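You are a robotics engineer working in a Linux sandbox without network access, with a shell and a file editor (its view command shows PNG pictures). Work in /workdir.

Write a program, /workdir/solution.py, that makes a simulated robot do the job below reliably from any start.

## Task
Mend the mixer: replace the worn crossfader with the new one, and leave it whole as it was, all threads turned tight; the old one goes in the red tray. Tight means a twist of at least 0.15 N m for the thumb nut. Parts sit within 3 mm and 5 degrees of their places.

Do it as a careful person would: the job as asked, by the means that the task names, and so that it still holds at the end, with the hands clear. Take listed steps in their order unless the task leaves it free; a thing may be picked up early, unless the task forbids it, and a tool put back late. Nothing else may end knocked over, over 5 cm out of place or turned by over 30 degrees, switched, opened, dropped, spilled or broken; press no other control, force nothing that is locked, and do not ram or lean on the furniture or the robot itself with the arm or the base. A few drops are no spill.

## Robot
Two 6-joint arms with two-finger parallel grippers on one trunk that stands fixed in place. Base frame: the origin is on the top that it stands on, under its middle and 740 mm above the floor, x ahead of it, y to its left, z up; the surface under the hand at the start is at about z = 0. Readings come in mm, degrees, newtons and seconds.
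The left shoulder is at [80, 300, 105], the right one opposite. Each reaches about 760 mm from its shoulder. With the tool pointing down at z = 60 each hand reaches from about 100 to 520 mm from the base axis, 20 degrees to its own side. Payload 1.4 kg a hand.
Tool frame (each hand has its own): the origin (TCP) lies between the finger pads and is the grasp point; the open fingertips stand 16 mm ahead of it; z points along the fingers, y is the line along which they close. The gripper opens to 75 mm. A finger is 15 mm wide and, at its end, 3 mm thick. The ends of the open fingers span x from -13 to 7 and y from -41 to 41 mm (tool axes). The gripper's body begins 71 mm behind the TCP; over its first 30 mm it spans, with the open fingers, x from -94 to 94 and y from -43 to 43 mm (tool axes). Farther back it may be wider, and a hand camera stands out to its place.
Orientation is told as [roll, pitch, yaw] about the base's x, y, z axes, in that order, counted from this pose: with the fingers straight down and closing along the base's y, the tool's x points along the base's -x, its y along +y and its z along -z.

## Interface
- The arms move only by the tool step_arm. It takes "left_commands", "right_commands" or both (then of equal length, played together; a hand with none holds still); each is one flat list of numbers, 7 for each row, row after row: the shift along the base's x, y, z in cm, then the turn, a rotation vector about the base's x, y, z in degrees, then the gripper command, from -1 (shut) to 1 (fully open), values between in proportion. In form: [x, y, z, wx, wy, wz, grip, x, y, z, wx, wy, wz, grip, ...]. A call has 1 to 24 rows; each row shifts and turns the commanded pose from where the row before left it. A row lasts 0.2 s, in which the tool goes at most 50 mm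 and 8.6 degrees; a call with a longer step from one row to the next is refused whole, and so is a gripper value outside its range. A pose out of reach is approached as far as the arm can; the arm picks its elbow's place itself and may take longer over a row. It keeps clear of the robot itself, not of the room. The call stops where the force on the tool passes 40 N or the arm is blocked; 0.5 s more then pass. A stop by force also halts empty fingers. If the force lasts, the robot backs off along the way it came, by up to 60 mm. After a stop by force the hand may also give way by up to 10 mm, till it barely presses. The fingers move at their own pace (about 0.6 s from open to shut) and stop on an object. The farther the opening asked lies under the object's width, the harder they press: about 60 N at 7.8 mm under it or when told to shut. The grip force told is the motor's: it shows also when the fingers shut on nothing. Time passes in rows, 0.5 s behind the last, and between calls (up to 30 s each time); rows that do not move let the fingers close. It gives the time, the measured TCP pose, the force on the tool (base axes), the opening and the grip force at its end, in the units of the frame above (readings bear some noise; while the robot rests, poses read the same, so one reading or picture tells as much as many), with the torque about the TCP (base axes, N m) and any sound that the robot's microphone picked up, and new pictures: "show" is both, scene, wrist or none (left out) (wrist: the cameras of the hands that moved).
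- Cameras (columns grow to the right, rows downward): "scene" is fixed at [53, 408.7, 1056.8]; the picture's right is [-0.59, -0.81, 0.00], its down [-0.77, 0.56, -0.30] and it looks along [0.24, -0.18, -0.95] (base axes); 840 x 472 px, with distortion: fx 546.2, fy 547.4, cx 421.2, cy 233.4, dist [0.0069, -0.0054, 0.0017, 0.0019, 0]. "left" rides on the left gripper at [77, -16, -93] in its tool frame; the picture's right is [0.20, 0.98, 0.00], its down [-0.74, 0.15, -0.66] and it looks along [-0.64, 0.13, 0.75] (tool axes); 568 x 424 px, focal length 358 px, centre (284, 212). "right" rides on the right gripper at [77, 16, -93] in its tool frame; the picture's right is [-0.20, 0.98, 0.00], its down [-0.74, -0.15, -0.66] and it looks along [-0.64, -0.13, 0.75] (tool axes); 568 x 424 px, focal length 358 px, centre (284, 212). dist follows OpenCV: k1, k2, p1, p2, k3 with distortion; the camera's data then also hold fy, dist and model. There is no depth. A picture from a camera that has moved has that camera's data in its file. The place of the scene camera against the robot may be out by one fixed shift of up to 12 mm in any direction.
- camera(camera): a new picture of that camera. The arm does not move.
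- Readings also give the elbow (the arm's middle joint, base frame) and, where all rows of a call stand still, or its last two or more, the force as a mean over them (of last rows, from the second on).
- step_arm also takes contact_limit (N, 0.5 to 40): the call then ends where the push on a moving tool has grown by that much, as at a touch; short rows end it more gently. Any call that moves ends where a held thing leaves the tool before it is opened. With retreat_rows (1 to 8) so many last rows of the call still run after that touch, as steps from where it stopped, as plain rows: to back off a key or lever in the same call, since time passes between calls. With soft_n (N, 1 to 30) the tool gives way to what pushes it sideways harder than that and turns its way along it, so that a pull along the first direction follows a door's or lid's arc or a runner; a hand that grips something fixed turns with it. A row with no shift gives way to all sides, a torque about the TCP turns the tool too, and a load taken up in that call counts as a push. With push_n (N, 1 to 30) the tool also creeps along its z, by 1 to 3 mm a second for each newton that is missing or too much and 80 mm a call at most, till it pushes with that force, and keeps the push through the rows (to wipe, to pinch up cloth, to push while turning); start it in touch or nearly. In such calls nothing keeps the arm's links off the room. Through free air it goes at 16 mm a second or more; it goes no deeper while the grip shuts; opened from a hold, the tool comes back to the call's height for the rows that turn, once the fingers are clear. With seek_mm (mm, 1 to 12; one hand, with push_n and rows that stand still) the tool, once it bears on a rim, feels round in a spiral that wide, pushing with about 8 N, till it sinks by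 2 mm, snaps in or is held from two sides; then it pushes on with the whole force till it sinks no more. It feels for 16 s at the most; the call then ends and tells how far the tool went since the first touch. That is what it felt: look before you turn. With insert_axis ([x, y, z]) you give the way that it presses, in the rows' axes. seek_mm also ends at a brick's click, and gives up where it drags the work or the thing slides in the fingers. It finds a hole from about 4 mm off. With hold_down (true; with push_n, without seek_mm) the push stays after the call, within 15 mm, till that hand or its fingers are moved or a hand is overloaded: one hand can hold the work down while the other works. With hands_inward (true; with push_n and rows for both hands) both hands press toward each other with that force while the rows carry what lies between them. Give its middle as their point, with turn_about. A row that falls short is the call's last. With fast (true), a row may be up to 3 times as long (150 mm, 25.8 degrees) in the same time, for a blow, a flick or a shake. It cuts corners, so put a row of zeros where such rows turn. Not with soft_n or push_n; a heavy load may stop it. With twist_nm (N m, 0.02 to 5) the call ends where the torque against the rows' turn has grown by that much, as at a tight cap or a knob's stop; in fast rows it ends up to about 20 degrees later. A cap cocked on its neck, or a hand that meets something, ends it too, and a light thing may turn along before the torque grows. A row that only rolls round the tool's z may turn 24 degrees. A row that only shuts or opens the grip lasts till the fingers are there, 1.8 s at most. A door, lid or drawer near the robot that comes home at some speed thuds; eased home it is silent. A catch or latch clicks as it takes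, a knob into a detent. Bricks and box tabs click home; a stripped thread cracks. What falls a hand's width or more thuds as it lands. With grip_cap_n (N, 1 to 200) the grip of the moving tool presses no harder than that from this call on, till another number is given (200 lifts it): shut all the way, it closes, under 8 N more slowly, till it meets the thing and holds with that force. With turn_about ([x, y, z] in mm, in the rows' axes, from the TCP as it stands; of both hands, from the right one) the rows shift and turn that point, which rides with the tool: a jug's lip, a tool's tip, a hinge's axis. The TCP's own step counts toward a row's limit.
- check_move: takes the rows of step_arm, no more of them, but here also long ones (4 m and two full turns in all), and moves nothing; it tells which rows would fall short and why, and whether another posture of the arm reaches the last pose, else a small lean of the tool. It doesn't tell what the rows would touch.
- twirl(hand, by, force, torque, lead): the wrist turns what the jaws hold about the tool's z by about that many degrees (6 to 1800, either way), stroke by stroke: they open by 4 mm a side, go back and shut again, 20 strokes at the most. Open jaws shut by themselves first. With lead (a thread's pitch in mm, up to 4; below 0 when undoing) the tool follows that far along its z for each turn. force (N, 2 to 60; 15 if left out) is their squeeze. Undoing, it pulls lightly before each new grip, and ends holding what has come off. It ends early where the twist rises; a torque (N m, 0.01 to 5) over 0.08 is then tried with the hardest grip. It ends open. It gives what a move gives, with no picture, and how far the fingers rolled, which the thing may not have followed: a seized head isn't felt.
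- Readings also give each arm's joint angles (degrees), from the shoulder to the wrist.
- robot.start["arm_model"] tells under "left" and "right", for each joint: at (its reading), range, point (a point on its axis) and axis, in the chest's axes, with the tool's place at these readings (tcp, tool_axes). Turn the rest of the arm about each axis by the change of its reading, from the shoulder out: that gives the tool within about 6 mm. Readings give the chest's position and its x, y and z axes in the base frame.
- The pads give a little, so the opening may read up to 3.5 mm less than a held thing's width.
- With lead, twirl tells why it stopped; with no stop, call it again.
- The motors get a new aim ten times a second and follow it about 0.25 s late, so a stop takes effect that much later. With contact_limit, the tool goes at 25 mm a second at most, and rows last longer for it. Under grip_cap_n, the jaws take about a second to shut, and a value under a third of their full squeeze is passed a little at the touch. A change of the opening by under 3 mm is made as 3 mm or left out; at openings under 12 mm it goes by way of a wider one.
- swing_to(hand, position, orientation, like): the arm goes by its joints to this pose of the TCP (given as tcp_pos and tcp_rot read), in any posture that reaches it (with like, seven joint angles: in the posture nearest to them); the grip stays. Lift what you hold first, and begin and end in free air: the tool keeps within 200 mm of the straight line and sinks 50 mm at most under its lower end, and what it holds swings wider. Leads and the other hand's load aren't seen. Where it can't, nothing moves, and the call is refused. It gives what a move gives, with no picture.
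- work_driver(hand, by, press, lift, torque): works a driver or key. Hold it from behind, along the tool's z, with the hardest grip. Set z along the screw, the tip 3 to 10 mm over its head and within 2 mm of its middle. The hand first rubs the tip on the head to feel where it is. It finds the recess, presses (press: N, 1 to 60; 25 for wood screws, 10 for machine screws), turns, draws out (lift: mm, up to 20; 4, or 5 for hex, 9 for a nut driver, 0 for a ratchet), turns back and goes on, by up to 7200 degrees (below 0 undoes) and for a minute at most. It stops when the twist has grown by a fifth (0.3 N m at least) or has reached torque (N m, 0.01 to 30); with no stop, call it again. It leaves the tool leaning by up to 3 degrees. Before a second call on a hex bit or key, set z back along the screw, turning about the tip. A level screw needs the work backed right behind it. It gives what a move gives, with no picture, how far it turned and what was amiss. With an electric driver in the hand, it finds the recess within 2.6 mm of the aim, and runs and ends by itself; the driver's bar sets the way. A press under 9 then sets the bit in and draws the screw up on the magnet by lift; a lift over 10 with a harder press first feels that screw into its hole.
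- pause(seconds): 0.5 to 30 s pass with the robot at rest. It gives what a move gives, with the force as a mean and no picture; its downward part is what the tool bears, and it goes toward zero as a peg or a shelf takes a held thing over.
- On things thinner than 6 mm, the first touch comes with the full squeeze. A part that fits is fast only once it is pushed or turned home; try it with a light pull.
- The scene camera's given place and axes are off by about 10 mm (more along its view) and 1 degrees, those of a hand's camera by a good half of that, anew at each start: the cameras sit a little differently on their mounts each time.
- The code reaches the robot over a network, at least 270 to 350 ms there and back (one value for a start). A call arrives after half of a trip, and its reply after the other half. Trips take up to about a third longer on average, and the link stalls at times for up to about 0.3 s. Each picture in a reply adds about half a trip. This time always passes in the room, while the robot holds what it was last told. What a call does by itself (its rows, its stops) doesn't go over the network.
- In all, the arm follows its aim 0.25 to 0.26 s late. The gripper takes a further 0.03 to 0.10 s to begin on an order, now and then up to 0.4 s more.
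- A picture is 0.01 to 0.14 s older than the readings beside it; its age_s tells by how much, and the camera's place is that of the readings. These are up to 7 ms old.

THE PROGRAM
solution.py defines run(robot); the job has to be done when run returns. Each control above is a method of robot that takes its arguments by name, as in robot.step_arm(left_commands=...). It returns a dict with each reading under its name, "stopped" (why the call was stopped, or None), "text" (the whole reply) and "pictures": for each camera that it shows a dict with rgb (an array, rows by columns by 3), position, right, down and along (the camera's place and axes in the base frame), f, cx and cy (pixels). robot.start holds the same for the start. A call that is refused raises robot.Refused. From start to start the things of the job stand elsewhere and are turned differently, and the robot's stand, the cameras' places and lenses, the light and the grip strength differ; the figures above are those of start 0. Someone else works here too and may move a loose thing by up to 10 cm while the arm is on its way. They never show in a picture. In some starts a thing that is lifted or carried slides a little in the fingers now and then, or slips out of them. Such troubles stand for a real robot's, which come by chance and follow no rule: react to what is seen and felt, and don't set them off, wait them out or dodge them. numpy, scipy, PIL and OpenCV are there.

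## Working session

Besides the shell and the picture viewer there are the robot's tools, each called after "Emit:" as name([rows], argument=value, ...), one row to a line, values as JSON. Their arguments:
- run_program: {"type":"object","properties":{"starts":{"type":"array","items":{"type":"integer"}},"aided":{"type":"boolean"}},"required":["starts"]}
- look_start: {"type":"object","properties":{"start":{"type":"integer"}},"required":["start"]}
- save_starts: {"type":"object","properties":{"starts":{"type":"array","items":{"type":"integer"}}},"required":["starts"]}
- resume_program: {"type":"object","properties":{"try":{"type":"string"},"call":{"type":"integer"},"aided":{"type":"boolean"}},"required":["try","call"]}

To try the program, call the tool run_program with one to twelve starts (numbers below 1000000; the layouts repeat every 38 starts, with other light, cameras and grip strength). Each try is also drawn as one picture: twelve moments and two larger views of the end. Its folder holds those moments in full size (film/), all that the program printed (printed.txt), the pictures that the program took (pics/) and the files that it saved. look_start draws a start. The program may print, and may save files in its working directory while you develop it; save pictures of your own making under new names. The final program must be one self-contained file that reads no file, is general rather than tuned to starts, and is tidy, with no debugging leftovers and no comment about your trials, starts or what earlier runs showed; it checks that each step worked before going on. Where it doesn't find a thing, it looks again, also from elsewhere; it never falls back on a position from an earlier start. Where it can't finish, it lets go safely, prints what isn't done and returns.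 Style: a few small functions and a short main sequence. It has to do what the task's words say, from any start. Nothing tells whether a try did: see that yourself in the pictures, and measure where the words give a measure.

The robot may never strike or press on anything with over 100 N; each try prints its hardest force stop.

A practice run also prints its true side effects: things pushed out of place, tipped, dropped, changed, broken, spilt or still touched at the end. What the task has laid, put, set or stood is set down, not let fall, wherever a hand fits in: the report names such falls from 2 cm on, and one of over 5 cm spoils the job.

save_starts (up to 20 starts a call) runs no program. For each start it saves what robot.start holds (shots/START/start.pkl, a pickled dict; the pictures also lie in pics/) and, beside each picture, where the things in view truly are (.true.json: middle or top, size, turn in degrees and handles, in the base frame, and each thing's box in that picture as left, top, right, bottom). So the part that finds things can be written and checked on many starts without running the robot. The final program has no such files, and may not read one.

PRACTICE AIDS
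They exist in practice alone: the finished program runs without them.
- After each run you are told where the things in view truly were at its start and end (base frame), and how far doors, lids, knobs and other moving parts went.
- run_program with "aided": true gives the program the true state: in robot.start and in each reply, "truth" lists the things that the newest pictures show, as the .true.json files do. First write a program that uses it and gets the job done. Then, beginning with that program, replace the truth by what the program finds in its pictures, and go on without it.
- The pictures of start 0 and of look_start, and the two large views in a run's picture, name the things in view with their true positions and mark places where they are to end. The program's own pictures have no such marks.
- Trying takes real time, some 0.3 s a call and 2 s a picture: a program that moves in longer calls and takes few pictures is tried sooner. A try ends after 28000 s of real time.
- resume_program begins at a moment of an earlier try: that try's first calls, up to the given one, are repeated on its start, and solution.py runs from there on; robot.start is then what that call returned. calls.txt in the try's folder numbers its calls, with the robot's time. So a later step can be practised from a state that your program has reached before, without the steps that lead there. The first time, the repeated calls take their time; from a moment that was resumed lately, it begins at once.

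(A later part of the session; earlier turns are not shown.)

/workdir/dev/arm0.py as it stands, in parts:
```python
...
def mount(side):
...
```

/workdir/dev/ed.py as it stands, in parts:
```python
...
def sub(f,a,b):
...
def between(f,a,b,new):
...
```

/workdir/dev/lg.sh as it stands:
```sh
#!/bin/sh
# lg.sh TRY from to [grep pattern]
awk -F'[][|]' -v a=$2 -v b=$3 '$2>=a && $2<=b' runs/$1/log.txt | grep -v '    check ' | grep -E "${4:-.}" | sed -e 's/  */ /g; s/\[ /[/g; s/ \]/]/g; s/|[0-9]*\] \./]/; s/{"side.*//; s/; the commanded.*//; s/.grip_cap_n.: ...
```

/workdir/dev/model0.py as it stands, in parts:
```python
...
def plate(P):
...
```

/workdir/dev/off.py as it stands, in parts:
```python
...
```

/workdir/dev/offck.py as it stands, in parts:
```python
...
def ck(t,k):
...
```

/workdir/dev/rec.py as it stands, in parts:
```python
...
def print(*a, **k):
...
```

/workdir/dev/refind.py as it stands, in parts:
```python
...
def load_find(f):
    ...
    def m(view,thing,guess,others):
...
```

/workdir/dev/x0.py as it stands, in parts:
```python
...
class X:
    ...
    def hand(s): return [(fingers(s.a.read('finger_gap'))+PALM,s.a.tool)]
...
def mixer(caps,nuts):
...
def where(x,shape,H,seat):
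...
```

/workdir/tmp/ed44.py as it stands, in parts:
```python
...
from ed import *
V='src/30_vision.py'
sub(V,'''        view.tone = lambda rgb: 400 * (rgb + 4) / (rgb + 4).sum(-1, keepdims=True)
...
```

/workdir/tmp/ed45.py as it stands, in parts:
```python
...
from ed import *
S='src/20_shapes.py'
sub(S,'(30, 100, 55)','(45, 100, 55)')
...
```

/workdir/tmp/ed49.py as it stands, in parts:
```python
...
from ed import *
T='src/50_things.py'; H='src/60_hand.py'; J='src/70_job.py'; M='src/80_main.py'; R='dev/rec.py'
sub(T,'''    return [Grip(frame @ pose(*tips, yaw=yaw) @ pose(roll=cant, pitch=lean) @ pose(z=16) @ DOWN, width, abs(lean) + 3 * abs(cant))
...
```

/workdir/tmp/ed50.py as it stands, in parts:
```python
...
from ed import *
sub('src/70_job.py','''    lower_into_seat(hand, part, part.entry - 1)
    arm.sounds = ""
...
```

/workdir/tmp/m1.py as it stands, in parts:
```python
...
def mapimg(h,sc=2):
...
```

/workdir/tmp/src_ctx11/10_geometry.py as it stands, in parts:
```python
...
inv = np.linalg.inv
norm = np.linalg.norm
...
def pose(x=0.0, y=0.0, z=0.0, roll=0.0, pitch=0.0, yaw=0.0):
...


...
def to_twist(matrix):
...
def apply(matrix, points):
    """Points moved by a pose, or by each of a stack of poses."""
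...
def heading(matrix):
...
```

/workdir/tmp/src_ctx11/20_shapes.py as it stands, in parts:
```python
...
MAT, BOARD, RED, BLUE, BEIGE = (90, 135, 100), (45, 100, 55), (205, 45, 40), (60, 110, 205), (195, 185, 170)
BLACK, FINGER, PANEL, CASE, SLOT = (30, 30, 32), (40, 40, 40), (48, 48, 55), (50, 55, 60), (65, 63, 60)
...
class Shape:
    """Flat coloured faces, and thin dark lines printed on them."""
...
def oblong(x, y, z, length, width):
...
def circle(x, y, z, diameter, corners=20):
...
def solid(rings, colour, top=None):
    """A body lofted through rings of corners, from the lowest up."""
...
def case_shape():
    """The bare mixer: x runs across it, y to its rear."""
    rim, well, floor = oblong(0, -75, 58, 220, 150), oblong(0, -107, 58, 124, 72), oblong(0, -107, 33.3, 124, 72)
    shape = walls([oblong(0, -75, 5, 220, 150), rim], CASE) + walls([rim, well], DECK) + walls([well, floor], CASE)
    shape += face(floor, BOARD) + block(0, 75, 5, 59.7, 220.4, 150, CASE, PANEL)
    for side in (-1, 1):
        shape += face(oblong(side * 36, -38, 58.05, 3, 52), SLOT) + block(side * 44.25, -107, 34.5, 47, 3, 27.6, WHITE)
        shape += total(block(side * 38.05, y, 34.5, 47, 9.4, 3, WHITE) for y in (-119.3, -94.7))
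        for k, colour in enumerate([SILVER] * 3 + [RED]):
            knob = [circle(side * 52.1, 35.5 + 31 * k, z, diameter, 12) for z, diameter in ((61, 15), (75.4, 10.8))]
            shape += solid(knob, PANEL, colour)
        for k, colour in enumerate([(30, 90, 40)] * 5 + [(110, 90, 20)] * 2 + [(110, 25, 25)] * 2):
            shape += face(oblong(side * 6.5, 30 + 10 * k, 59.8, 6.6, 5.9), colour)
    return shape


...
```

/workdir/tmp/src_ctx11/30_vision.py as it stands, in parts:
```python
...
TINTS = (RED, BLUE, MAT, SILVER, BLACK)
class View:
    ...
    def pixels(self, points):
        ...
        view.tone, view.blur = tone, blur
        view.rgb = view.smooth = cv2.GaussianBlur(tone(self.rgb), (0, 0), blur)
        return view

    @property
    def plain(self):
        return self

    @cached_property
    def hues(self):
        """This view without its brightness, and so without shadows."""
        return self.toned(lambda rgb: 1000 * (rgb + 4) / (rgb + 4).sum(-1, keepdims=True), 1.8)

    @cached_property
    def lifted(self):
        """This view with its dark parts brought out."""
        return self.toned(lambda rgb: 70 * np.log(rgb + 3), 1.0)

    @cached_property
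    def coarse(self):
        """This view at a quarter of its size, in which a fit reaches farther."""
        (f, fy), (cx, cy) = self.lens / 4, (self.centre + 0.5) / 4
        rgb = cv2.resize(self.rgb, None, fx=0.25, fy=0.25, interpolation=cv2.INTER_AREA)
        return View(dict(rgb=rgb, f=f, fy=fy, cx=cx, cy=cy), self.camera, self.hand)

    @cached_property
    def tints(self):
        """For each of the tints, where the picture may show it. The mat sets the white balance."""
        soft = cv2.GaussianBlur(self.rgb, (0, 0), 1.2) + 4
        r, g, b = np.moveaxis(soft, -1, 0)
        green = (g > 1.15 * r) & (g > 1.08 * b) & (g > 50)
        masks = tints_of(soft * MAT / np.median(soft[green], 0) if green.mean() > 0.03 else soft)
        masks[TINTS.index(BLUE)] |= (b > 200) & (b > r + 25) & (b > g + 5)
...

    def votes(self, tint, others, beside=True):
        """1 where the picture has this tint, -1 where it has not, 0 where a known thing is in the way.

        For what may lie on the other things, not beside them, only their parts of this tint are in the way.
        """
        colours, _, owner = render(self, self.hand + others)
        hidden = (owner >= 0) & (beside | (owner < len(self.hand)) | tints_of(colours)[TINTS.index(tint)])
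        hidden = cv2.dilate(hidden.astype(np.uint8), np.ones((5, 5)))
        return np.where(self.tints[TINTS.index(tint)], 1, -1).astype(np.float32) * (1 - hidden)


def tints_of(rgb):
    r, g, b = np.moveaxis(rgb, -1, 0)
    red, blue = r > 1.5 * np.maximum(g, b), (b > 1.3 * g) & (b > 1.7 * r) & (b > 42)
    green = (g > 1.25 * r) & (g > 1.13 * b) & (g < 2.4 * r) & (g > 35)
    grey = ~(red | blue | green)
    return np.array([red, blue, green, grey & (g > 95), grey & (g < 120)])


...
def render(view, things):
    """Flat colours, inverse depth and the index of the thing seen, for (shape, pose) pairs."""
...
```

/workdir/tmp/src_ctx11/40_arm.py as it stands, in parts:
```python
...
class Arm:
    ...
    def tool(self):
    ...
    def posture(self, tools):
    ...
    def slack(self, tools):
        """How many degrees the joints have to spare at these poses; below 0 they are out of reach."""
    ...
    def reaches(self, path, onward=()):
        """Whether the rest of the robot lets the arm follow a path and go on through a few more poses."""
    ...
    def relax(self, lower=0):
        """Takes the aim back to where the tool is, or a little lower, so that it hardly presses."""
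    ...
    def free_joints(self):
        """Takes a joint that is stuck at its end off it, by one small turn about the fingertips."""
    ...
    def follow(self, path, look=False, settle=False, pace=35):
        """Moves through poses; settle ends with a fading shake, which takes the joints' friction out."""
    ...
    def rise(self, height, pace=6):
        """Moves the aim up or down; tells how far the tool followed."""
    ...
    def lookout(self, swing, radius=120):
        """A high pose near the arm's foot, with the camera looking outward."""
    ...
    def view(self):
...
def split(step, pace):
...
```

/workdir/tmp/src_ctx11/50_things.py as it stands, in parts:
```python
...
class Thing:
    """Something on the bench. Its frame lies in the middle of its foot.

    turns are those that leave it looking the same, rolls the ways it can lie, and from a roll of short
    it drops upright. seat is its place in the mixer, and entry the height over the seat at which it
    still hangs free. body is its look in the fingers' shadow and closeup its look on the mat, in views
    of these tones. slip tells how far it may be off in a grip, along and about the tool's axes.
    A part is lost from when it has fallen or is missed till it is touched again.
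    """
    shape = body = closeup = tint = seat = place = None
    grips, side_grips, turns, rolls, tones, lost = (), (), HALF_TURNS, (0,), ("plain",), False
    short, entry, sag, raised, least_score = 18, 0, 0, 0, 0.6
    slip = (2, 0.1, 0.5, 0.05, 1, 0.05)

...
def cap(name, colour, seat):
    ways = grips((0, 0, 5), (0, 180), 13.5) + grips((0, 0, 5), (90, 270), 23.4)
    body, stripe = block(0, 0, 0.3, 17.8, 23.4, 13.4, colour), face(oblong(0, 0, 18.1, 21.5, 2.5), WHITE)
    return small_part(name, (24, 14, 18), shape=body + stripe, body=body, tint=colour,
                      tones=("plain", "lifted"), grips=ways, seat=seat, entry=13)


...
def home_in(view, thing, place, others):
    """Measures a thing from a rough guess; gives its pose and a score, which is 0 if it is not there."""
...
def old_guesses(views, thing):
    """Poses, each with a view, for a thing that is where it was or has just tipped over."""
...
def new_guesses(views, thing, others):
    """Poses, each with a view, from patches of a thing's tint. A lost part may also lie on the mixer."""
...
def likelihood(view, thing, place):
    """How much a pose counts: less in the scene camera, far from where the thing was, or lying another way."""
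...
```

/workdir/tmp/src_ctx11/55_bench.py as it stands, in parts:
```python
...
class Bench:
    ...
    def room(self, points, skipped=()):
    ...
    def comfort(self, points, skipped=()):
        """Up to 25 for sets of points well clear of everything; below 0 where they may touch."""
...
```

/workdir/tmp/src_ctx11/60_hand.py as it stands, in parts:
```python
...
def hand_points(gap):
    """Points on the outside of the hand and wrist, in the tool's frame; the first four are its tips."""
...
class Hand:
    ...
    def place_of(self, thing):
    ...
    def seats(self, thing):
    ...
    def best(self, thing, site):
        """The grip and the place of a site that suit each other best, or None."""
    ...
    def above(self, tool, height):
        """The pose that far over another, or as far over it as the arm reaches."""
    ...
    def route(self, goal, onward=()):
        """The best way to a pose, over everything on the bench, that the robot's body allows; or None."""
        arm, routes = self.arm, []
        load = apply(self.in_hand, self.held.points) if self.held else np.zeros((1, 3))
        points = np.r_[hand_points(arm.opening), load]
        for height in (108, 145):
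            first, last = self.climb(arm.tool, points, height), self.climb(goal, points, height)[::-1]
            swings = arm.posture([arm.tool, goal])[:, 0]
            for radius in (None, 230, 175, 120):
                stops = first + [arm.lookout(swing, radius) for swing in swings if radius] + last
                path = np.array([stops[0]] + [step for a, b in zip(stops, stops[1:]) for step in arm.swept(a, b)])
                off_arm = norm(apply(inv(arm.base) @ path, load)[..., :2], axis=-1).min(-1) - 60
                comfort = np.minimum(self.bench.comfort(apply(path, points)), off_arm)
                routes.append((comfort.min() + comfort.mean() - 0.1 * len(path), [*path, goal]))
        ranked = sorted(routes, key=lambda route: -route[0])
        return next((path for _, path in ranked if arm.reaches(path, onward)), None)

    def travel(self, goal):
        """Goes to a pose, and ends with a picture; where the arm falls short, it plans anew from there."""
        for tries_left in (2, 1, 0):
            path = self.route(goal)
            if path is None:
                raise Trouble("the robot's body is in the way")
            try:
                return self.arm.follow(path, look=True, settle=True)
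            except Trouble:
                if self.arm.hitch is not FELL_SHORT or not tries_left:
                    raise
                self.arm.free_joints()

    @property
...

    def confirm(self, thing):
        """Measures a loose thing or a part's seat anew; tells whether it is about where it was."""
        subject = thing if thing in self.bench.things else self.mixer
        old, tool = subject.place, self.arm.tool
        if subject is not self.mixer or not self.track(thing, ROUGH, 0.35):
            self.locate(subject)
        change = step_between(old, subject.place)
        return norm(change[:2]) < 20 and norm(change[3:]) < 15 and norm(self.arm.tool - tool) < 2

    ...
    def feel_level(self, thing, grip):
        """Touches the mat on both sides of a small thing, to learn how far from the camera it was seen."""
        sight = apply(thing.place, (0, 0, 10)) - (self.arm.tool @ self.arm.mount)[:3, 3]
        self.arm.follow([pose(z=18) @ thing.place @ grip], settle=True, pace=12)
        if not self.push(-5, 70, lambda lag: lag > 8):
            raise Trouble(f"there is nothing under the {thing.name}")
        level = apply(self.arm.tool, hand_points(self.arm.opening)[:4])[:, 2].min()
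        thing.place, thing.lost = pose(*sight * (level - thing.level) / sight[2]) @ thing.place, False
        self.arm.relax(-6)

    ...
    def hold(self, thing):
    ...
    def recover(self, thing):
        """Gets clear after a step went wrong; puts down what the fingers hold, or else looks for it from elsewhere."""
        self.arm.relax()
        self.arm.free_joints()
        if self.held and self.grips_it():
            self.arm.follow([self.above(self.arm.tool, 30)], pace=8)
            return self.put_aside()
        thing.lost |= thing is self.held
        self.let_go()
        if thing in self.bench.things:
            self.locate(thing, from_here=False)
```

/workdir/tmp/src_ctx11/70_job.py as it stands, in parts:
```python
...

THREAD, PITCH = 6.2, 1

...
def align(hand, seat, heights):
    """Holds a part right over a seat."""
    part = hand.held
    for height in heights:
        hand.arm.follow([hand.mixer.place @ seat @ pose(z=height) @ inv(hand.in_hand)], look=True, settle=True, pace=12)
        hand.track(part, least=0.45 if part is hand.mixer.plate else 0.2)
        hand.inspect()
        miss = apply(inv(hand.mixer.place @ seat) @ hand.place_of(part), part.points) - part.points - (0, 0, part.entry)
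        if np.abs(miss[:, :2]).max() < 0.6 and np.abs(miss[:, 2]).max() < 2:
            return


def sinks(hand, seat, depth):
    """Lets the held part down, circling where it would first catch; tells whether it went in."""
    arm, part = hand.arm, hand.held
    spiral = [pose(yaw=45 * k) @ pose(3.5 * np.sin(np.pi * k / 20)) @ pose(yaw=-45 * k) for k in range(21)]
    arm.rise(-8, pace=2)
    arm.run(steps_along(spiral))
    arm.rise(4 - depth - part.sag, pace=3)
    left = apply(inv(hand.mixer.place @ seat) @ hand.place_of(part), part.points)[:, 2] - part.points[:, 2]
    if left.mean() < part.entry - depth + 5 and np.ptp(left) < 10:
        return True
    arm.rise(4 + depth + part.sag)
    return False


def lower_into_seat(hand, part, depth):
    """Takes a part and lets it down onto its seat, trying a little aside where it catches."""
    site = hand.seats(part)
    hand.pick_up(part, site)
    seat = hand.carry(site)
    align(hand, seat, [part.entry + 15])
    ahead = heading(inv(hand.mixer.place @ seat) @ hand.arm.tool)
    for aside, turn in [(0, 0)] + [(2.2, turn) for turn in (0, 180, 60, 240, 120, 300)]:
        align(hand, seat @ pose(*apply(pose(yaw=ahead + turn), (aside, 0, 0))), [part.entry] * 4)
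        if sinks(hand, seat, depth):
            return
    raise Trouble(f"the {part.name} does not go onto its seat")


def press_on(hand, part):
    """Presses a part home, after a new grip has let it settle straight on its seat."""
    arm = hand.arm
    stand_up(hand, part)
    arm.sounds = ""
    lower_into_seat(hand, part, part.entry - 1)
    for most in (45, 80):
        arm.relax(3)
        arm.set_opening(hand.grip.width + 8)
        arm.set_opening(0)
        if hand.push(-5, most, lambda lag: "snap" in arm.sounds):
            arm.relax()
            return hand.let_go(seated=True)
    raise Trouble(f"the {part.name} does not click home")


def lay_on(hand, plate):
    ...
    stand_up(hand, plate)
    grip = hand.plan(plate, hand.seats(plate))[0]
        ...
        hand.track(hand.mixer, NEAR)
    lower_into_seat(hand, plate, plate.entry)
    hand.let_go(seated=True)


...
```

```bash
cd /workdir && W=150 sh dev/lg.sh 041_start108 459 490 'plan|PRINT|locate|inspect|\] [lr] ' | sed -n '1,30p' | cut -c1-140; cat > tmp/a2.py <<'EOF'
import sys; sys.path.insert(0,'/workdir/dev'); sys.path.insert(0,'/workdir/tmp')
from m1 import *
h,he,tray,f=ck('041_start108',9); pl=h.mixer.plate
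g,seat=h.best(pl,h.seats(pl)); print(g.pose.round(1), pl.place[:3,3])
h.arm.reply=dict(h.arm.reply); tool=pose(z=55)@pl.place@g.pose
h.arm.__class__.tool=property(lambda s: tool); h.arm.reaches=lambda *a:True
h.grip=g; h.as_taken=inv(g.pose); h.hold(pl); h.arm.opening=0
path=h.route(h.above(h.mixer.place@seat@g.pose,50))
im,P=mapimg(h,3)
for k,p in enumerate(path[::3]):
    c=apply(p@h.in_hand,oblong(0,0,0,218,147)); cv2.polylines(im,[np.array([P(x) for x in c])],True,(255,100+10*k,255),1); cv2.circle(im,P(p[:3,3]),3,(255,0,0),-1)
    print(k,p[:3,3].round(),h.arm.posture(p).round(),apply(p@h.in_hand,pl.points)[:,2].min().round(),apply(p@h.in_hand,pl.points)[:,2].max().round(),norm(apply(inv(h.arm.base)@p@h.in_hand,pl.points)[:,:2],axis=1).min().round())
cv2.imwrite('/workdir/tmp/o.png',np.rot90(im[420:900,120:660].transpose(1,0,2),2).copy()[...,::-1])
EOF
python3 tmp/a2.py
```

```text
[467|1282] PRINT Trouble: stopped in row 21 (left hand): the force on the tool passed its limit at 49 N (the readings are from after the sto
[472|1285] plan face plate w11.6 lean0 to [-200. 180. 0.] roll 0->-82
[475|1300] inspect face plate q=0.78 moved [-0.7 1.2 -12. 8.3 2.9 0.5]
[487|1316] locate face plate at [-206. 180.9 15.] up [0.1 -0. 1.] hd -151 truth []
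[[ -0.   -1.    0.  -94.3]
 [ -1.    0.    0.    9. ]
 [ -0.    0.   -1.   22. ]
 [  0.    0.    0.    1. ]] [-233.62  165.5    17.18]
0 [-146.  206.  169.] [-144.  -13.   93.   96.    1.  -84.] 145.0 182.0 212.0
1 [-139.  209.  166.] [-144.  -13.   93.   96.    1.  -74.] 143.0 178.0 204.0
2 [-126.  212.  162.] [-144.  -12.   94.   96.    1.  -59.] 138.0 171.0 180.0
3 [-113.  212.  159.] [-144.  -12.   94.   96.    1.  -44.] 134.0 165.0 146.0
4 [-101.  209.  155.] [-144.  -12.   95.   96.    0.  -30.] 132.0 158.0 116.0
5 [-90. 204. 153.] [-144.  -12.   95.   96.    0.  -15.] 130.0 153.0 96.0
6 [-81. 196. 150.] [-144.  -11.   96.   96.   -0.    0.] 128.0 148.0 93.0
7 [-50. 164. 150.] [-129.  -11.   96.   96.   -0.    0.] 128.0 148.0 93.0
8 [-13. 141. 150.] [-115.  -11.   96.   96.    0.    0.] 128.0 148.0 93.0
9 [ 29. 128. 150.] [-100.  -11.   96.   96.   -0.   -0.] 128.0 148.0 93.0
10 [ 73. 125. 150.] [-86. -11.  96.  96.  -0.  -0.] 128.0 148.0 93.0
11 [117. 134. 150.] [-71. -11.  96.  96.  -0.  -0.] 128.0 148.0 93.0
12 [156. 154. 150.] [-57. -11.  96.  96.   0.  -0.] 128.0 148.0 93.0
13 [190. 182. 150.] [-42. -11.  96.  96.  -0.   0.] 128.0 148.0 93.0
14 [215. 218. 150.] [-28. -11.  96.  96.  -0.  -0.] 128.0 148.0 93.0
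15 [236. 234. 155.] [-23.  -9.  92.  96.  -0.  10.] 132.0 153.0 101.0
16 [260. 235. 161.] [-23.  -5.  88.  97.  -0.  24.] 137.0 159.0 101.0
17 [286. 235. 165.] [-23.  -1.  83.  97.  -0.  39.] 140.0 164.0 83.0
18 [313. 232. 169.] [-23.   3.  78.  98.  -0.  53.] 143.0 168.0 51.0
19 [341. 226. 172.] [-23.   6.  74.  99.  -0.  68.] 145.0 171.0 79.0
20 [350. 224. 131.] [-23.   7.  83.  89.  -0.  72.] 103.0 130.0 92.0
```

View /workdir/tmp/o.png

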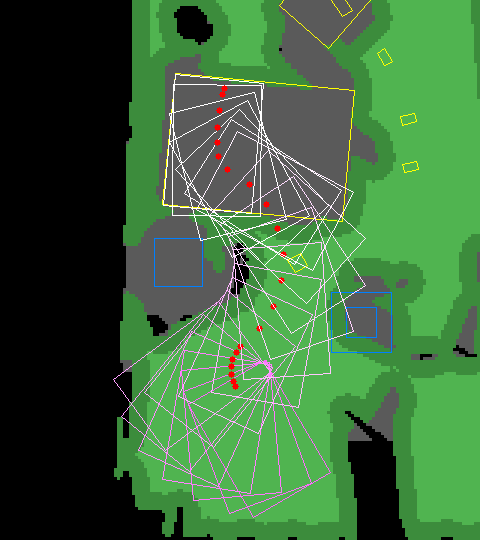

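```bash
cd /workdir && cat > tmp/a3.py <<'EOF'
import sys; sys.path.insert(0,'/workdir/dev')
from offck import *
h,he,tray,f=ck('041_start108',9); pl=h.mixer.plate; h.bench.things.remove(pl)
for g in [g for g in pl.grips if g.lean==0]:
    load=apply(inv(g.pose),pl.points); pts=np.r_[hand_points(0),load]; print(g.pose[:3,3],round(heading(g.pose)))
    for roll in (-60,-40,-20,0,20,40,60):
        row=[]
        for r in (120,140,160,180,200):
            path=np.array([h.arm.lookout(s,r)@pose(yaw=roll) for s in range(-144,-20,4)])
            row.append(f"{norm(apply(inv(h.arm.base)@path,load)[...,:2],axis=-1).min()-60:4.0f}/{h.bench.comfort(apply(path,pts)).min():4.0f}")
        print('  ',roll,*row)
EOF
python3 tmp/a3.py | head -18
```

```text
[-94.3   9.   22. ] -90
   -60   29/ -27   47/ -26   64/ -28   81/ -28   99/ -23
   -40    3/ -26   19/ -25   37/ -29   55/ -27   74/ -29
   -20  -20/ -13   -1/ -28   19/ -22   39/ -26   58/ -24
   0  -20/ -12   -1/  -3   19/ -14   38/ -27   58/ -23
   20  -30/ -12  -10/ -10    9/   5   27/   3   45/ -16
   40  -46/ -12  -35/ -12  -19/ -12   -4/  -5   11/  -9
   60  -48/ -12  -47/ -12  -49/ -12  -50/ -12  -42/ -12
[-94.3   9.   22. ] 90
   -60  -49/ -12  -54/ -12  -41/ -12  -34/ -12  -24/ -12
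   -40  -31/ -12  -17/ -12   -1/  -3   14/   5   29/ -13
   -20  -12/ -11    8/   5   27/   5   45/   2   63/ -11
   0   -3/  -4   17/   2   36/ -10   56/ -21   76/ -28
   20   -5/ -21   15/ -18   35/ -23   55/ -24   75/ -24
   40    8/ -23   27/ -21   46/ -24   65/ -25   84/ -27
   60   29/ -25   47/ -28   65/ -26   83/ -23  102/ -28
[94.3  9.  22. ] -90
   -60  -48/ -12  -47/ -12  -49/ -12  -50/ -12  -42/ -12
```

```bash
cd /workdir && cat dev/ed.py && cat > tmp/ed64.py <<'EOF'
import sys; sys.path.insert(0,'/workdir/dev')
from ed import *
H,J,T='src/60_hand.py','src/70_job.py','src/50_things.py'
sub(H,'''            for radius in (None, 230, 175, 120):
                stops = first + [arm.lookout(swing, radius) for swing in swings if radius] + last''',
'''            for radius, roll in ((None, 0), (230, 0), (175, 0), (170, 20), (170, -20), (120, 0)):
                stops = first + [arm.lookout(swing, radius) @ pose(yaw=roll) for swing in swings if radius] + last''')
sub(H,'''    def travel(self, goal):''','''    def get_free(self):
        """Takes a joint off its end, and the hand so far off the robot's body that it can rise."""
        self.arm.free_joints()
        here, points = self.arm.tool, hand_points(self.arm.opening)
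        rings = [[pose(*shift) @ here for shift in circle(0, 0, 8, across, 8)] for across in (30, 60, 90)]
        options = [here] + [tool for ring in rings for tool in sorted(ring, key=lambda tool: -self.bench.room(apply(tool, points)))]
        free = next((tool for tool in options if self.arm.slack(tool) > 0 and self.arm.reaches([tool], [self.above(tool, 100)])), here)
        if free is not here:
            self.arm.follow([free], pace=8)

    def travel(self, goal):''')
sub(H,'''                    raise
                self.arm.free_joints()''','''                    raise
                self.get_free()''')
sub(H,'''        self.arm.relax()
        self.arm.free_joints()
''','''        self.arm.relax()
        self.get_free()
''')
sub(H,'''        """Touches the mat on both sides of a small thing, to learn how far from the camera it was seen."""''',
'''        """Touches the mat on both sides of a small thing, to learn how far from the camera it was seen.

        The hand is never quite level, so one finger touches a little early.
        """''')
sub(H,'''[:4])[:, 2].min()
        thing.place, thing.lost''','''[:4])[:, 2].min() - 1.3
        thing.place, thing.lost''')
sub(H,'''    def confirm(self, thing):''','''    def deepen(self, depth):
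        """Takes note that the held thing hangs that much lower than it seemed to, on the same line of sight."""
        sight = inv(self.arm.mount @ inv(self.in_hand) @ self.in_hand) 
    def confirm(self, thing):''') if 0 else None
sub(H,'''    def confirm(self, thing):''','''    def deepen(self, depth):
        """Takes note that the held thing hangs that much lower than it seemed to, on the same line of sight."""
        sight = self.in_hand[:3, 3] - self.arm.mount[:3, 3]
        self.as_taken = self.in_hand = pose(*sight * depth / -(self.arm.tool[2, :3] @ sight)) @ self.in_hand

    def confirm(self, thing):''')
sub(J,'''    """Holds a part right over a seat."""
    part = hand.held
    for height in heights:''','''    """Holds a part right over a seat, unless it already rests on something."""
    part, too_high = hand.held, 0
    for height in heights:''')
sub(J,'''        if np.abs(miss[:, :2]).max() < 0.6 and np.abs(miss[:, 2]).max() < 2:
            return''','''        too_high += miss[:, 2].min() > 1.5
        if (np.abs(miss[:, :2]).max() < 0.6 and np.abs(miss[:, 2]).max() < 2) or too_high > 1:
            return''')
sub(J,'''    """Lets the held part down, circling where it would first catch; tells whether it went in."""''',
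'''    """Lets the held part down, circling where it would first catch; tells whether it went in.

    The height at which a small part is caught tells better than a picture how low it hangs.
    """''')
sub(J,'''    left = apply(inv(hand.mixer.place @ seat) @ hand.place_of(part), part.points)[:, 2] - part.points[:, 2]
    if left.mean() < part.entry - depth + 5 and np.ptp(left) < 10:
        return True
    arm.rise(4 + depth + part.sag)
''','''    left = apply(inv(hand.mixer.place @ seat) @ hand.place_of(part), part.points) - part.points
    x, y, height = left.mean(0)
    if height < part.entry - depth + 5 and np.ptp(left[:, 2]) < 10 and np.hypot(x, y) < 8:
        return True
    if part.small:
        hand.deepen(np.clip(height - (part.entry - CLEAR), -2, 5))
    arm.rise(4 + depth + part.sag)
''')
sub(J,'THREAD, PITCH = 6.2, 1','THREAD, PITCH, CLEAR = 6.2, 1, 4')
sub(J,'''    for aside, turn in [(0, 0)] + [(2.2, turn) for turn in (0, 180, 60, 240, 120, 300)]:''',
'''    for aside, turn in [(0, 0)] * 2 + [(2.2, turn) for turn in (0, 180, 60, 240, 120, 300)] + [(4, 0), (4, 180)]:''')
sub(J,'''    lower_into_seat(hand, part, part.entry - 1)''','''    lower_into_seat(hand, part, part.entry - 1)''')
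sub(T,"grips=ways, seat=seat, entry=13)","grips=ways, seat=seat, entry=14)")
sub(T,'''entry the height over the seat at which it
    still hangs free.''','''entry the height over the seat at which it
    hangs just clear.''')
sub(J,'''    lower_into_seat(hand, plate, plate.entry)
''','''    lower_into_seat(hand, plate, plate.entry)
    hand.arm.relax(plate.sag)
''')
EOF
python3 tmp/ed64.py && sh build.sh && python3 -c "import solution" && grep -c "LOST" runs/039_*/log.txt runs/04*/log.txt | grep -v ":0"
```

```text
def _p(f): return '/workdir/'+(f if '/' in f else f'src/{f}.py')
def sub(f,a,b):
    f=_p(f); s=open(f).read(); assert s.count(a)==1,(f,a,s.count(a)); open(f,'w').write(s.replace(a,b))
def between(f,a,b,new):
    f=_p(f); s=open(f).read(); i=s.index(a); j=s.index(b,i) if b else len(s); open(f,'w').write(s[:i]+new+s[j:])
runs/039_start5/log.txt:23
runs/040_start10/log.txt:29
runs/040_start25/log.txt:7
runs/040_start32/log.txt:11
runs/040_start36/log.txt:13
runs/040_start37/log.txt:14
runs/040_start56/log.txt:19
runs/040_start58/log.txt:28
runs/040_start61/log.txt:7
runs/040_start64/log.txt:26
runs/040_start67/log.txt:18
runs/040_start7/log.txt:50
runs/040_start8/log.txt:10
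runs/041_start86/log.txt:10
runs/041_start99/log.txt:10
```

```bash
cd /workdir && cat dev/off.py | head -30; cat > tmp/s0.py <<'EOF'
import sys; sys.path.insert(0,'/workdir/dev')
from refind import *
from multiprocessing import Pool
class M(Mixer):
    shape=None
def prep(f):
    d=load_find(f)
    if not (d['thing'].lost and d['thing'].small): return None
    k=max(range(len(d['others'])),key=lambda i:len(d['others'][i][0].faces)); m=M(); m.shape,m.place=d['others'][k]
    rest=[o for i,o in enumerate(d['others']) if i!=k]; t=time.time()
    p,s=home_in(d['views'][0],m,m.place,rest)
    return f,k,p,s,to_twist(inv(m.place)@p),time.time()-t
if __name__=='__main__':
    fs=sorted(glob.glob('/workdir/runs/039_*/finds/*')+glob.glob('/workdir/runs/04[01]_*/finds/*'))
    fs=[f for f in fs if 'cap' in f or 'nut' in f]
    R=[r for r in Pool(2).map(prep,fs,4) if r]; pickle.dump(R,open('/workdir/tmp/lost.pkl','wb'))
    print(len(R),np.histogram([r[3] for r in R],[0,.01,.3,.4,.5,.6,1])[0],np.mean([r[5] for r in R]))
    print(np.percentile([norm(r[4][:3]) for r in R if r[3]],[50,75,90,100]),np.percentile([norm(r[4][3:]) for r in R if r[3]],[50,75,90,100]))
EOF
time python3 tmp/s0.py
```

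```text
import pickle, glob, os, sys, time
import numpy as np, cv2
G={}
for f in sorted(glob.glob('/workdir/src/*.py')): exec(compile(open(f).read(),f,'exec'),G)
globals().update({k:v for k,v in G.items() if not k.startswith('__')})
np.set_printoptions(suppress=True,linewidth=200,precision=2)
STARTS=[0,1,8,12,19,21,22,24,25,31,32,37]
class Fake:
    Refused=KeyError
    def __init__(s,start): s.start=start
    def check_move(s,**k): return dict(text='')
def survey_log(s): return pickle.load(open(f'/workdir/runs/018_start{s}/log.pkl','rb'))
def truths(log):
    th={}
    for r in log: th.update({t['name']:t for t in r['truth']})
    return th
def survey_views(s):
    log=survey_log(s); views=[View(log[0]['pictures']['scene'])]; arms={}
    for side in ('left','right'):
        a=arms[side]=Arm(Fake(log[0]),side); vs=[]
        for r in log:
            if side in r['pictures']: a.reply=r; vs.append(a.view())
        a.calibrate(vs[:4]); views+=vs
    return log,arms,views
223 [ 46   0   4  11  21 141] 0.47780612017541724
[ 7.6  11.08 15.6  34.33] [1.16 1.74 2.84 8.6 ]
real	1m27.231s
user	2m49.760s
sys	0m2.140s
```

```bash
cd /workdir && cat > tmp/s1.py <<'EOF'
import sys; sys.path.insert(0,'/workdir/dev')
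from refind import *
from multiprocessing import Pool
def strays(view, thing, others, floor):
    colours, nearness, owner = render(view, view.hand + others)
    tint=TINTS.index(thing.tint)
    known = (owner >= 0) & tints_of(colours)[tint] & (colours != PANEL).any(-1) | (owner==0)
    known = cv2.dilate(known.astype(np.uint8), np.ones((7, 7)))
    grey = view.lifted.rgb.max(-1).clip(0,380)/1.5
    around = cv2.medianBlur(grey.astype(np.uint8),75)
    mask = view.tints[tint] & ((grey < around - 12.) | (thing.tint==RED))
    raw=mask.copy()
    mask = cv2.morphologyEx((mask & (known==0)).astype(np.uint8), cv2.MORPH_OPEN, cv2.getStructuringElement(cv2.MORPH_ELLIPSE,(7,7)))
    mask = cv2.morphologyEx(mask, cv2.MORPH_CLOSE, cv2.getStructuringElement(cv2.MORPH_ELLIPSE,(9,9)))
    n,lab,stats,cent=cv2.connectedComponentsWithStats(mask)
    out=[]
    for k in range(1,n):
        ray=np.r_[(cent[k]-view.centre)/view.lens,1]; d=view.camera[:3,:3]@ray
        u,v=cent[k].round().astype(int)
        if d[2]>-.3: continue
        depth=1/nearness[v,u] if nearness[v,u] else (floor-view.camera[2,3])/d[2]
        depth+=8/d[2]
        area=stats[k,4]*(depth/view.lens[0])**2/norm(ray)
        out.append((k,area,view.camera[:3,3]+d*depth,stats[k,2:4].max()*depth/view.lens[0]))
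    return out,lab,raw,known
def get(r):
    f,k,p,s,_,_=r; d=load_find(f)
    if s: d['others'][k]=(d['others'][k][0],p)
    return d
def go(r):
    d=get(r); v=d['views'][0]; out,lab,raw,known=strays(v,d['thing'],d['others'],0)
    im=np.clip(255*(v.rgb/255)**.6,0,255).astype(np.uint8); good=0
    for k,a,pt,span in out:
        ok=130<a<800 and span<50; good+=ok
        cs,_=cv2.findContours((lab==k).astype(np.uint8),0,1); cv2.drawContours(im,cs,-1,(255,0,255) if ok else (0,200,255),2 if ok else 1)
    im=cv2.resize(im,None,fx=.42,fy=.42,interpolation=cv2.INTER_AREA); cv2.putText(im,r[0].split('start')[1].split('/')[0]+':'+r[0].split('/')[-1][:11],(2,12),0,.45,(255,255,0),1)
    return im,good
if __name__=='__main__':
    R=pickle.load(open('/workdir/tmp/lost.pkl','rb')); a,b,st=map(int,sys.argv[1:4])
    res=Pool(2).map(go,R[a:b:st]); ims=[x[0] for x in res]; print([x[1] for x in res]); n=6
    ims+=[ims[0]*0]*(-len(ims)%n)
    cv2.imwrite('/workdir/tmp/o.png',np.vstack([np.hstack(ims[i:i+n]) for i in range(0,len(ims),n)])[...,::-1])
EOF
python3 tmp/s1.py 0 223 6
```

```text
[np.int64(4), np.int64(4), np.int64(2), np.int64(2), np.int64(3), np.int64(0), np.int64(2), np.int64(0), np.int64(5), np.int64(4), np.int64(5), np.int64(1), np.int64(1), np.int64(0), np.int64(7), np.int64(1), np.int64(4), np.int64(1), np.int64(3), np.int64(2), np.int64(2), np.int64(7), np.int64(2), np.int64(4), np.int64(4), np.int64(0), 0, 0, 0, 0, np.int64(1), 0, np.int64(1), np.int64(7), np.int64(3), np.int64(4), np.int64(2), np.int64(3)]
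```

View /workdir/tmp/o.png

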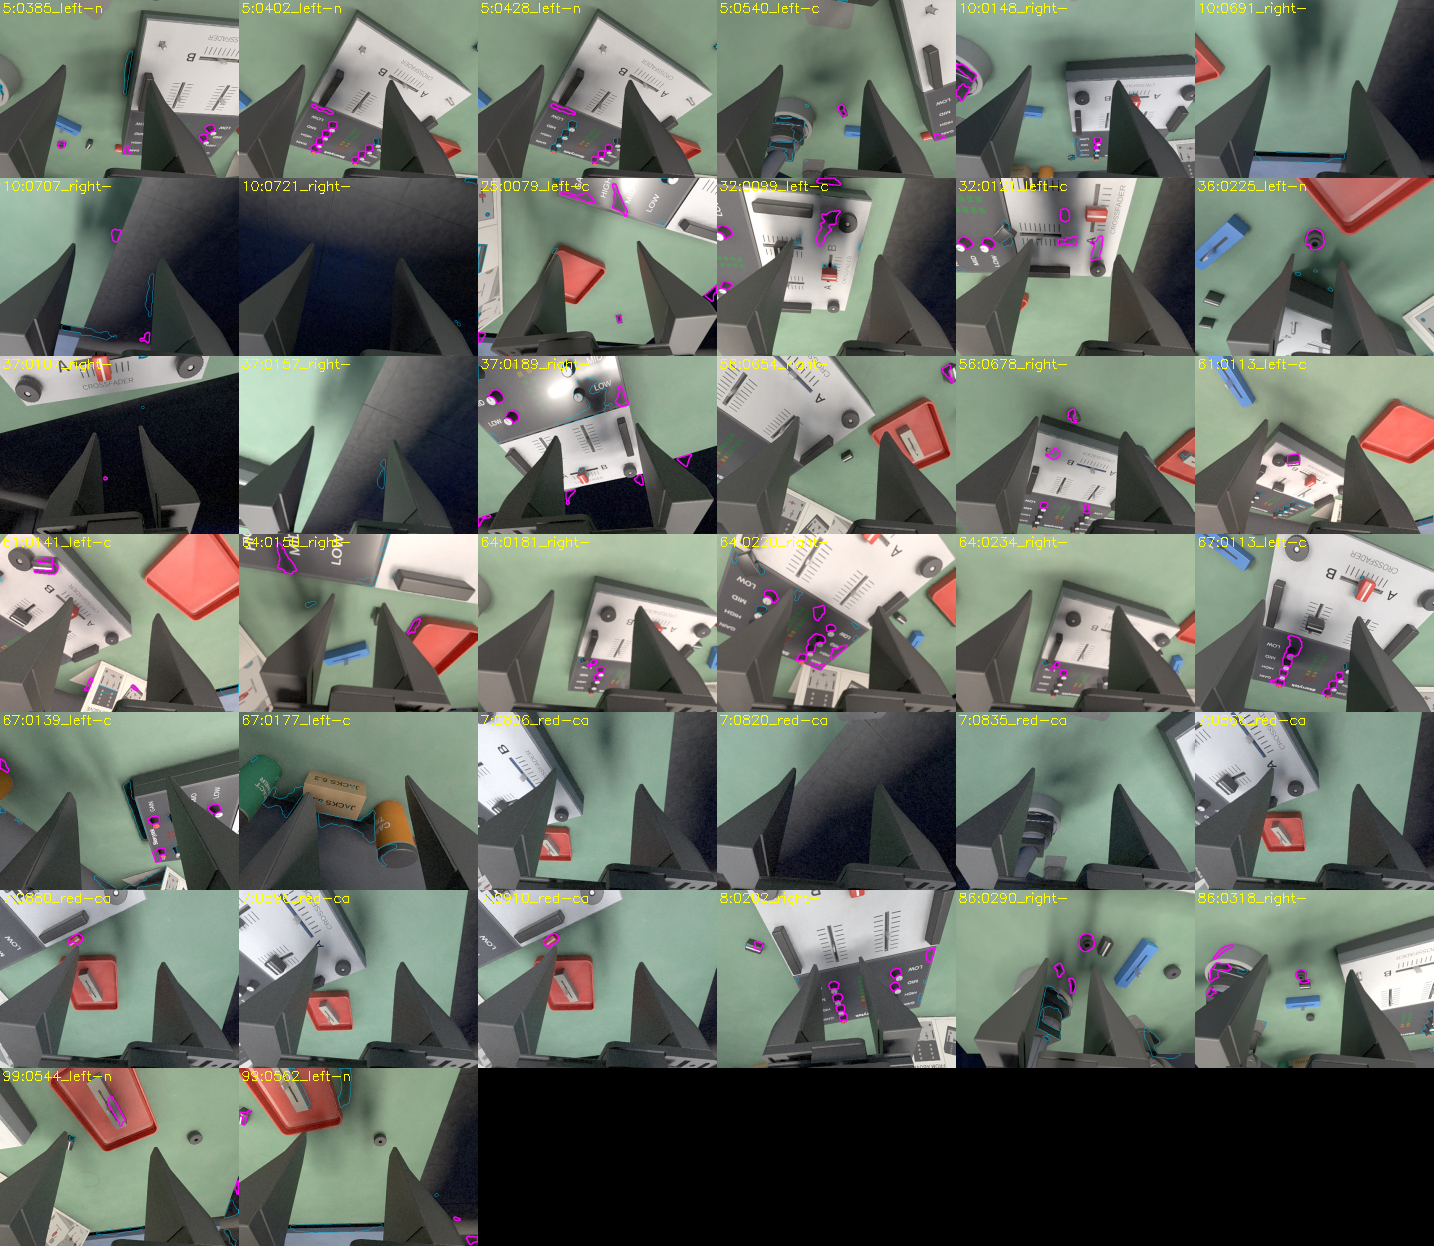

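```bash
cd /workdir && cat > tmp/ed65.py <<'EOF'
import sys; sys.path.insert(0,'/workdir/dev')
from ed import *
V,S='src/30_vision.py','src/20_shapes.py'
sub(S,"shape += solid(knob, PANEL, colour)","shape += solid(knob, BLACK, colour)")
between(V,"    def votes(self, tint","\n\ndef tints_of",'''    @cached_property
    def dark_spots(self):
        """Where the picture is darker than it is all around."""
        grey = (self.lifted.rgb.max(-1) / 1.6).astype(np.uint8)
        return grey < cv2.medianBlur(grey, 121) - 11.0

    def votes(self, tint, others, beside=True):
        """1 where the picture has this tint, -1 where it has not, 0 where a known thing is in the way.

        For what may lie on the other things, not beside them, only their parts of this tint are in the way.
        """
        colours, _, owner = render(self, self.hand + others)
        alike = tints_of(colours)[TINTS.index(tint)] & (colours != PANEL).any(-1)
        hidden = cv2.dilate(((owner >= 0) & (beside | (owner < len(self.hand)) | alike)).astype(np.uint8), np.ones((5, 5)))
        shown = self.tints[TINTS.index(tint)] & (tint is not BLACK or self.dark_spots)
        return np.where(shown, 1, -1).astype(np.float32) * (1 - hidden)
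''')
EOF
python3 tmp/ed65.py; cat > tmp/s2.py <<'EOF'
import sys; sys.path.insert(0,'/workdir/dev'); sys.path.insert(0,'/workdir/tmp')
from s1 import *
def get2(r):
    d=get(r); k=r[1]; sh,p=d['others'][k]
    faces=[(c,n,BLACK if col==PANEL and abs(n[2])<.5 else col) for c,n,col in sh.faces]; d['others'][k]=(Shape(faces,sh.lines),p); return d
def go(r):
    d=get2(r); v=d['views'][0]; th=d['thing']; votes=v.votes(th.tint,d['others'],False); out=[]; t=time.time()
    mp=d['others'][r[1]][1]
    for g,_ in old_guesses([v],th)+list(new_guesses([v],th,d['others']))[:40]:
        p,s=home_in(v,th,g,d['others'])
        if not s: continue
        _,n1,own=render(v,[(th.shape,p),*v.hand]); m=own==0
        _,n2,own2=render(v,d['others'])
        ring=(cv2.dilate(m.astype(np.uint8),np.ones((13,13)))>0)&~(cv2.dilate(m.astype(np.uint8),np.ones((5,5)))>0)
        c=apply(p,(0,0,th.size[2]/2)); lo=apply(inv(mp)@p if r[3] else p,th.points)[:,2].min()
        out.append(dict(p=p,s=s,l=likelihood(v,th,p),nov=(votes[m]>0).mean(),hid=(votes[m]==0).mean(),ring=(votes[ring]>0).mean(),occ=(n2[m]>n1[m]).mean(),loc=apply(inv(mp),c),lo=lo,px=v.pixels(c),n=m.sum(),twin=min([norm(c[:2]-q[:2]) for q in d.get('taken',[])]+[999])))
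    return r,out,time.time()-t
if __name__=='__main__':
    R=pickle.load(open('/workdir/tmp/lost.pkl','rb'))
    res=Pool(2).map(go,R,2); pickle.dump(res,open('/workdir/tmp/lost2.pkl','wb')); print(np.mean([x[2] for x in res]))
EOF
time python3 tmp/s2.py
```

```text
3.4120625679803003
real	6m37.751s
user	13m2.210s
sys	0m1.772s
```

```bash
cd /workdir && cat > tmp/s3.py <<'EOF'
import sys; sys.path.insert(0,'/workdir/dev'); sys.path.insert(0,'/workdir/tmp')
from s2 import *
res=pickle.load(open('/workdir/tmp/lost2.pkl','rb')); items=[]
for r,out,_ in res:
    out=[o for o in out if o['twin']>25 and o['nov']>.3 and o['occ']<.5]
    if out: o=max(out,key=lambda o:o['s']*o['l']*min(o['nov'],.7)); items.append((o['s']*min(o['nov'],.7)/.7,r,o))
items.sort(key=lambda x:-x[0]); print(len(items)); ims=[]
for sc,r,o in items:
    d=load_find(r[0]); v=d['views'][0]; im=np.clip(255*(v.rgb/255)**.6,0,255).astype(np.uint8); h=int(np.sqrt(o['n'])*1.3)+8
    im=cv2.resize(cv2.getRectSubPix(im,(2*h,2*h),tuple(o['px'].tolist())),(104,104),interpolation=cv2.INTER_AREA)
    im=np.vstack([im,np.zeros((26,104,3),np.uint8)])
    cv2.putText(im,f"{sc:.2f} r{o['ring']:.1f} z{o['lo']:.0f}",(1,114),0,.36,(255,255,0),1); cv2.putText(im,r[0].split('start')[1].split('/')[0]+':'+r[0].split('/')[-1][1:4]+f" {'nut' if 'nut' in r[0] else 'cap'} {o['p'][2,2]:.0f}",(1,127),0,.36,(0,255,255),1); ims.append(im)
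n=14; ims+=[ims[0]*0]*(-len(ims)%n)
cv2.imwrite('/workdir/tmp/o.png',np.vstack([np.hstack(ims[i:i+n]) for i in range(0,len(ims),n)])[...,::-1])
EOF
python3 tmp/s3.py
```

```text
148
```

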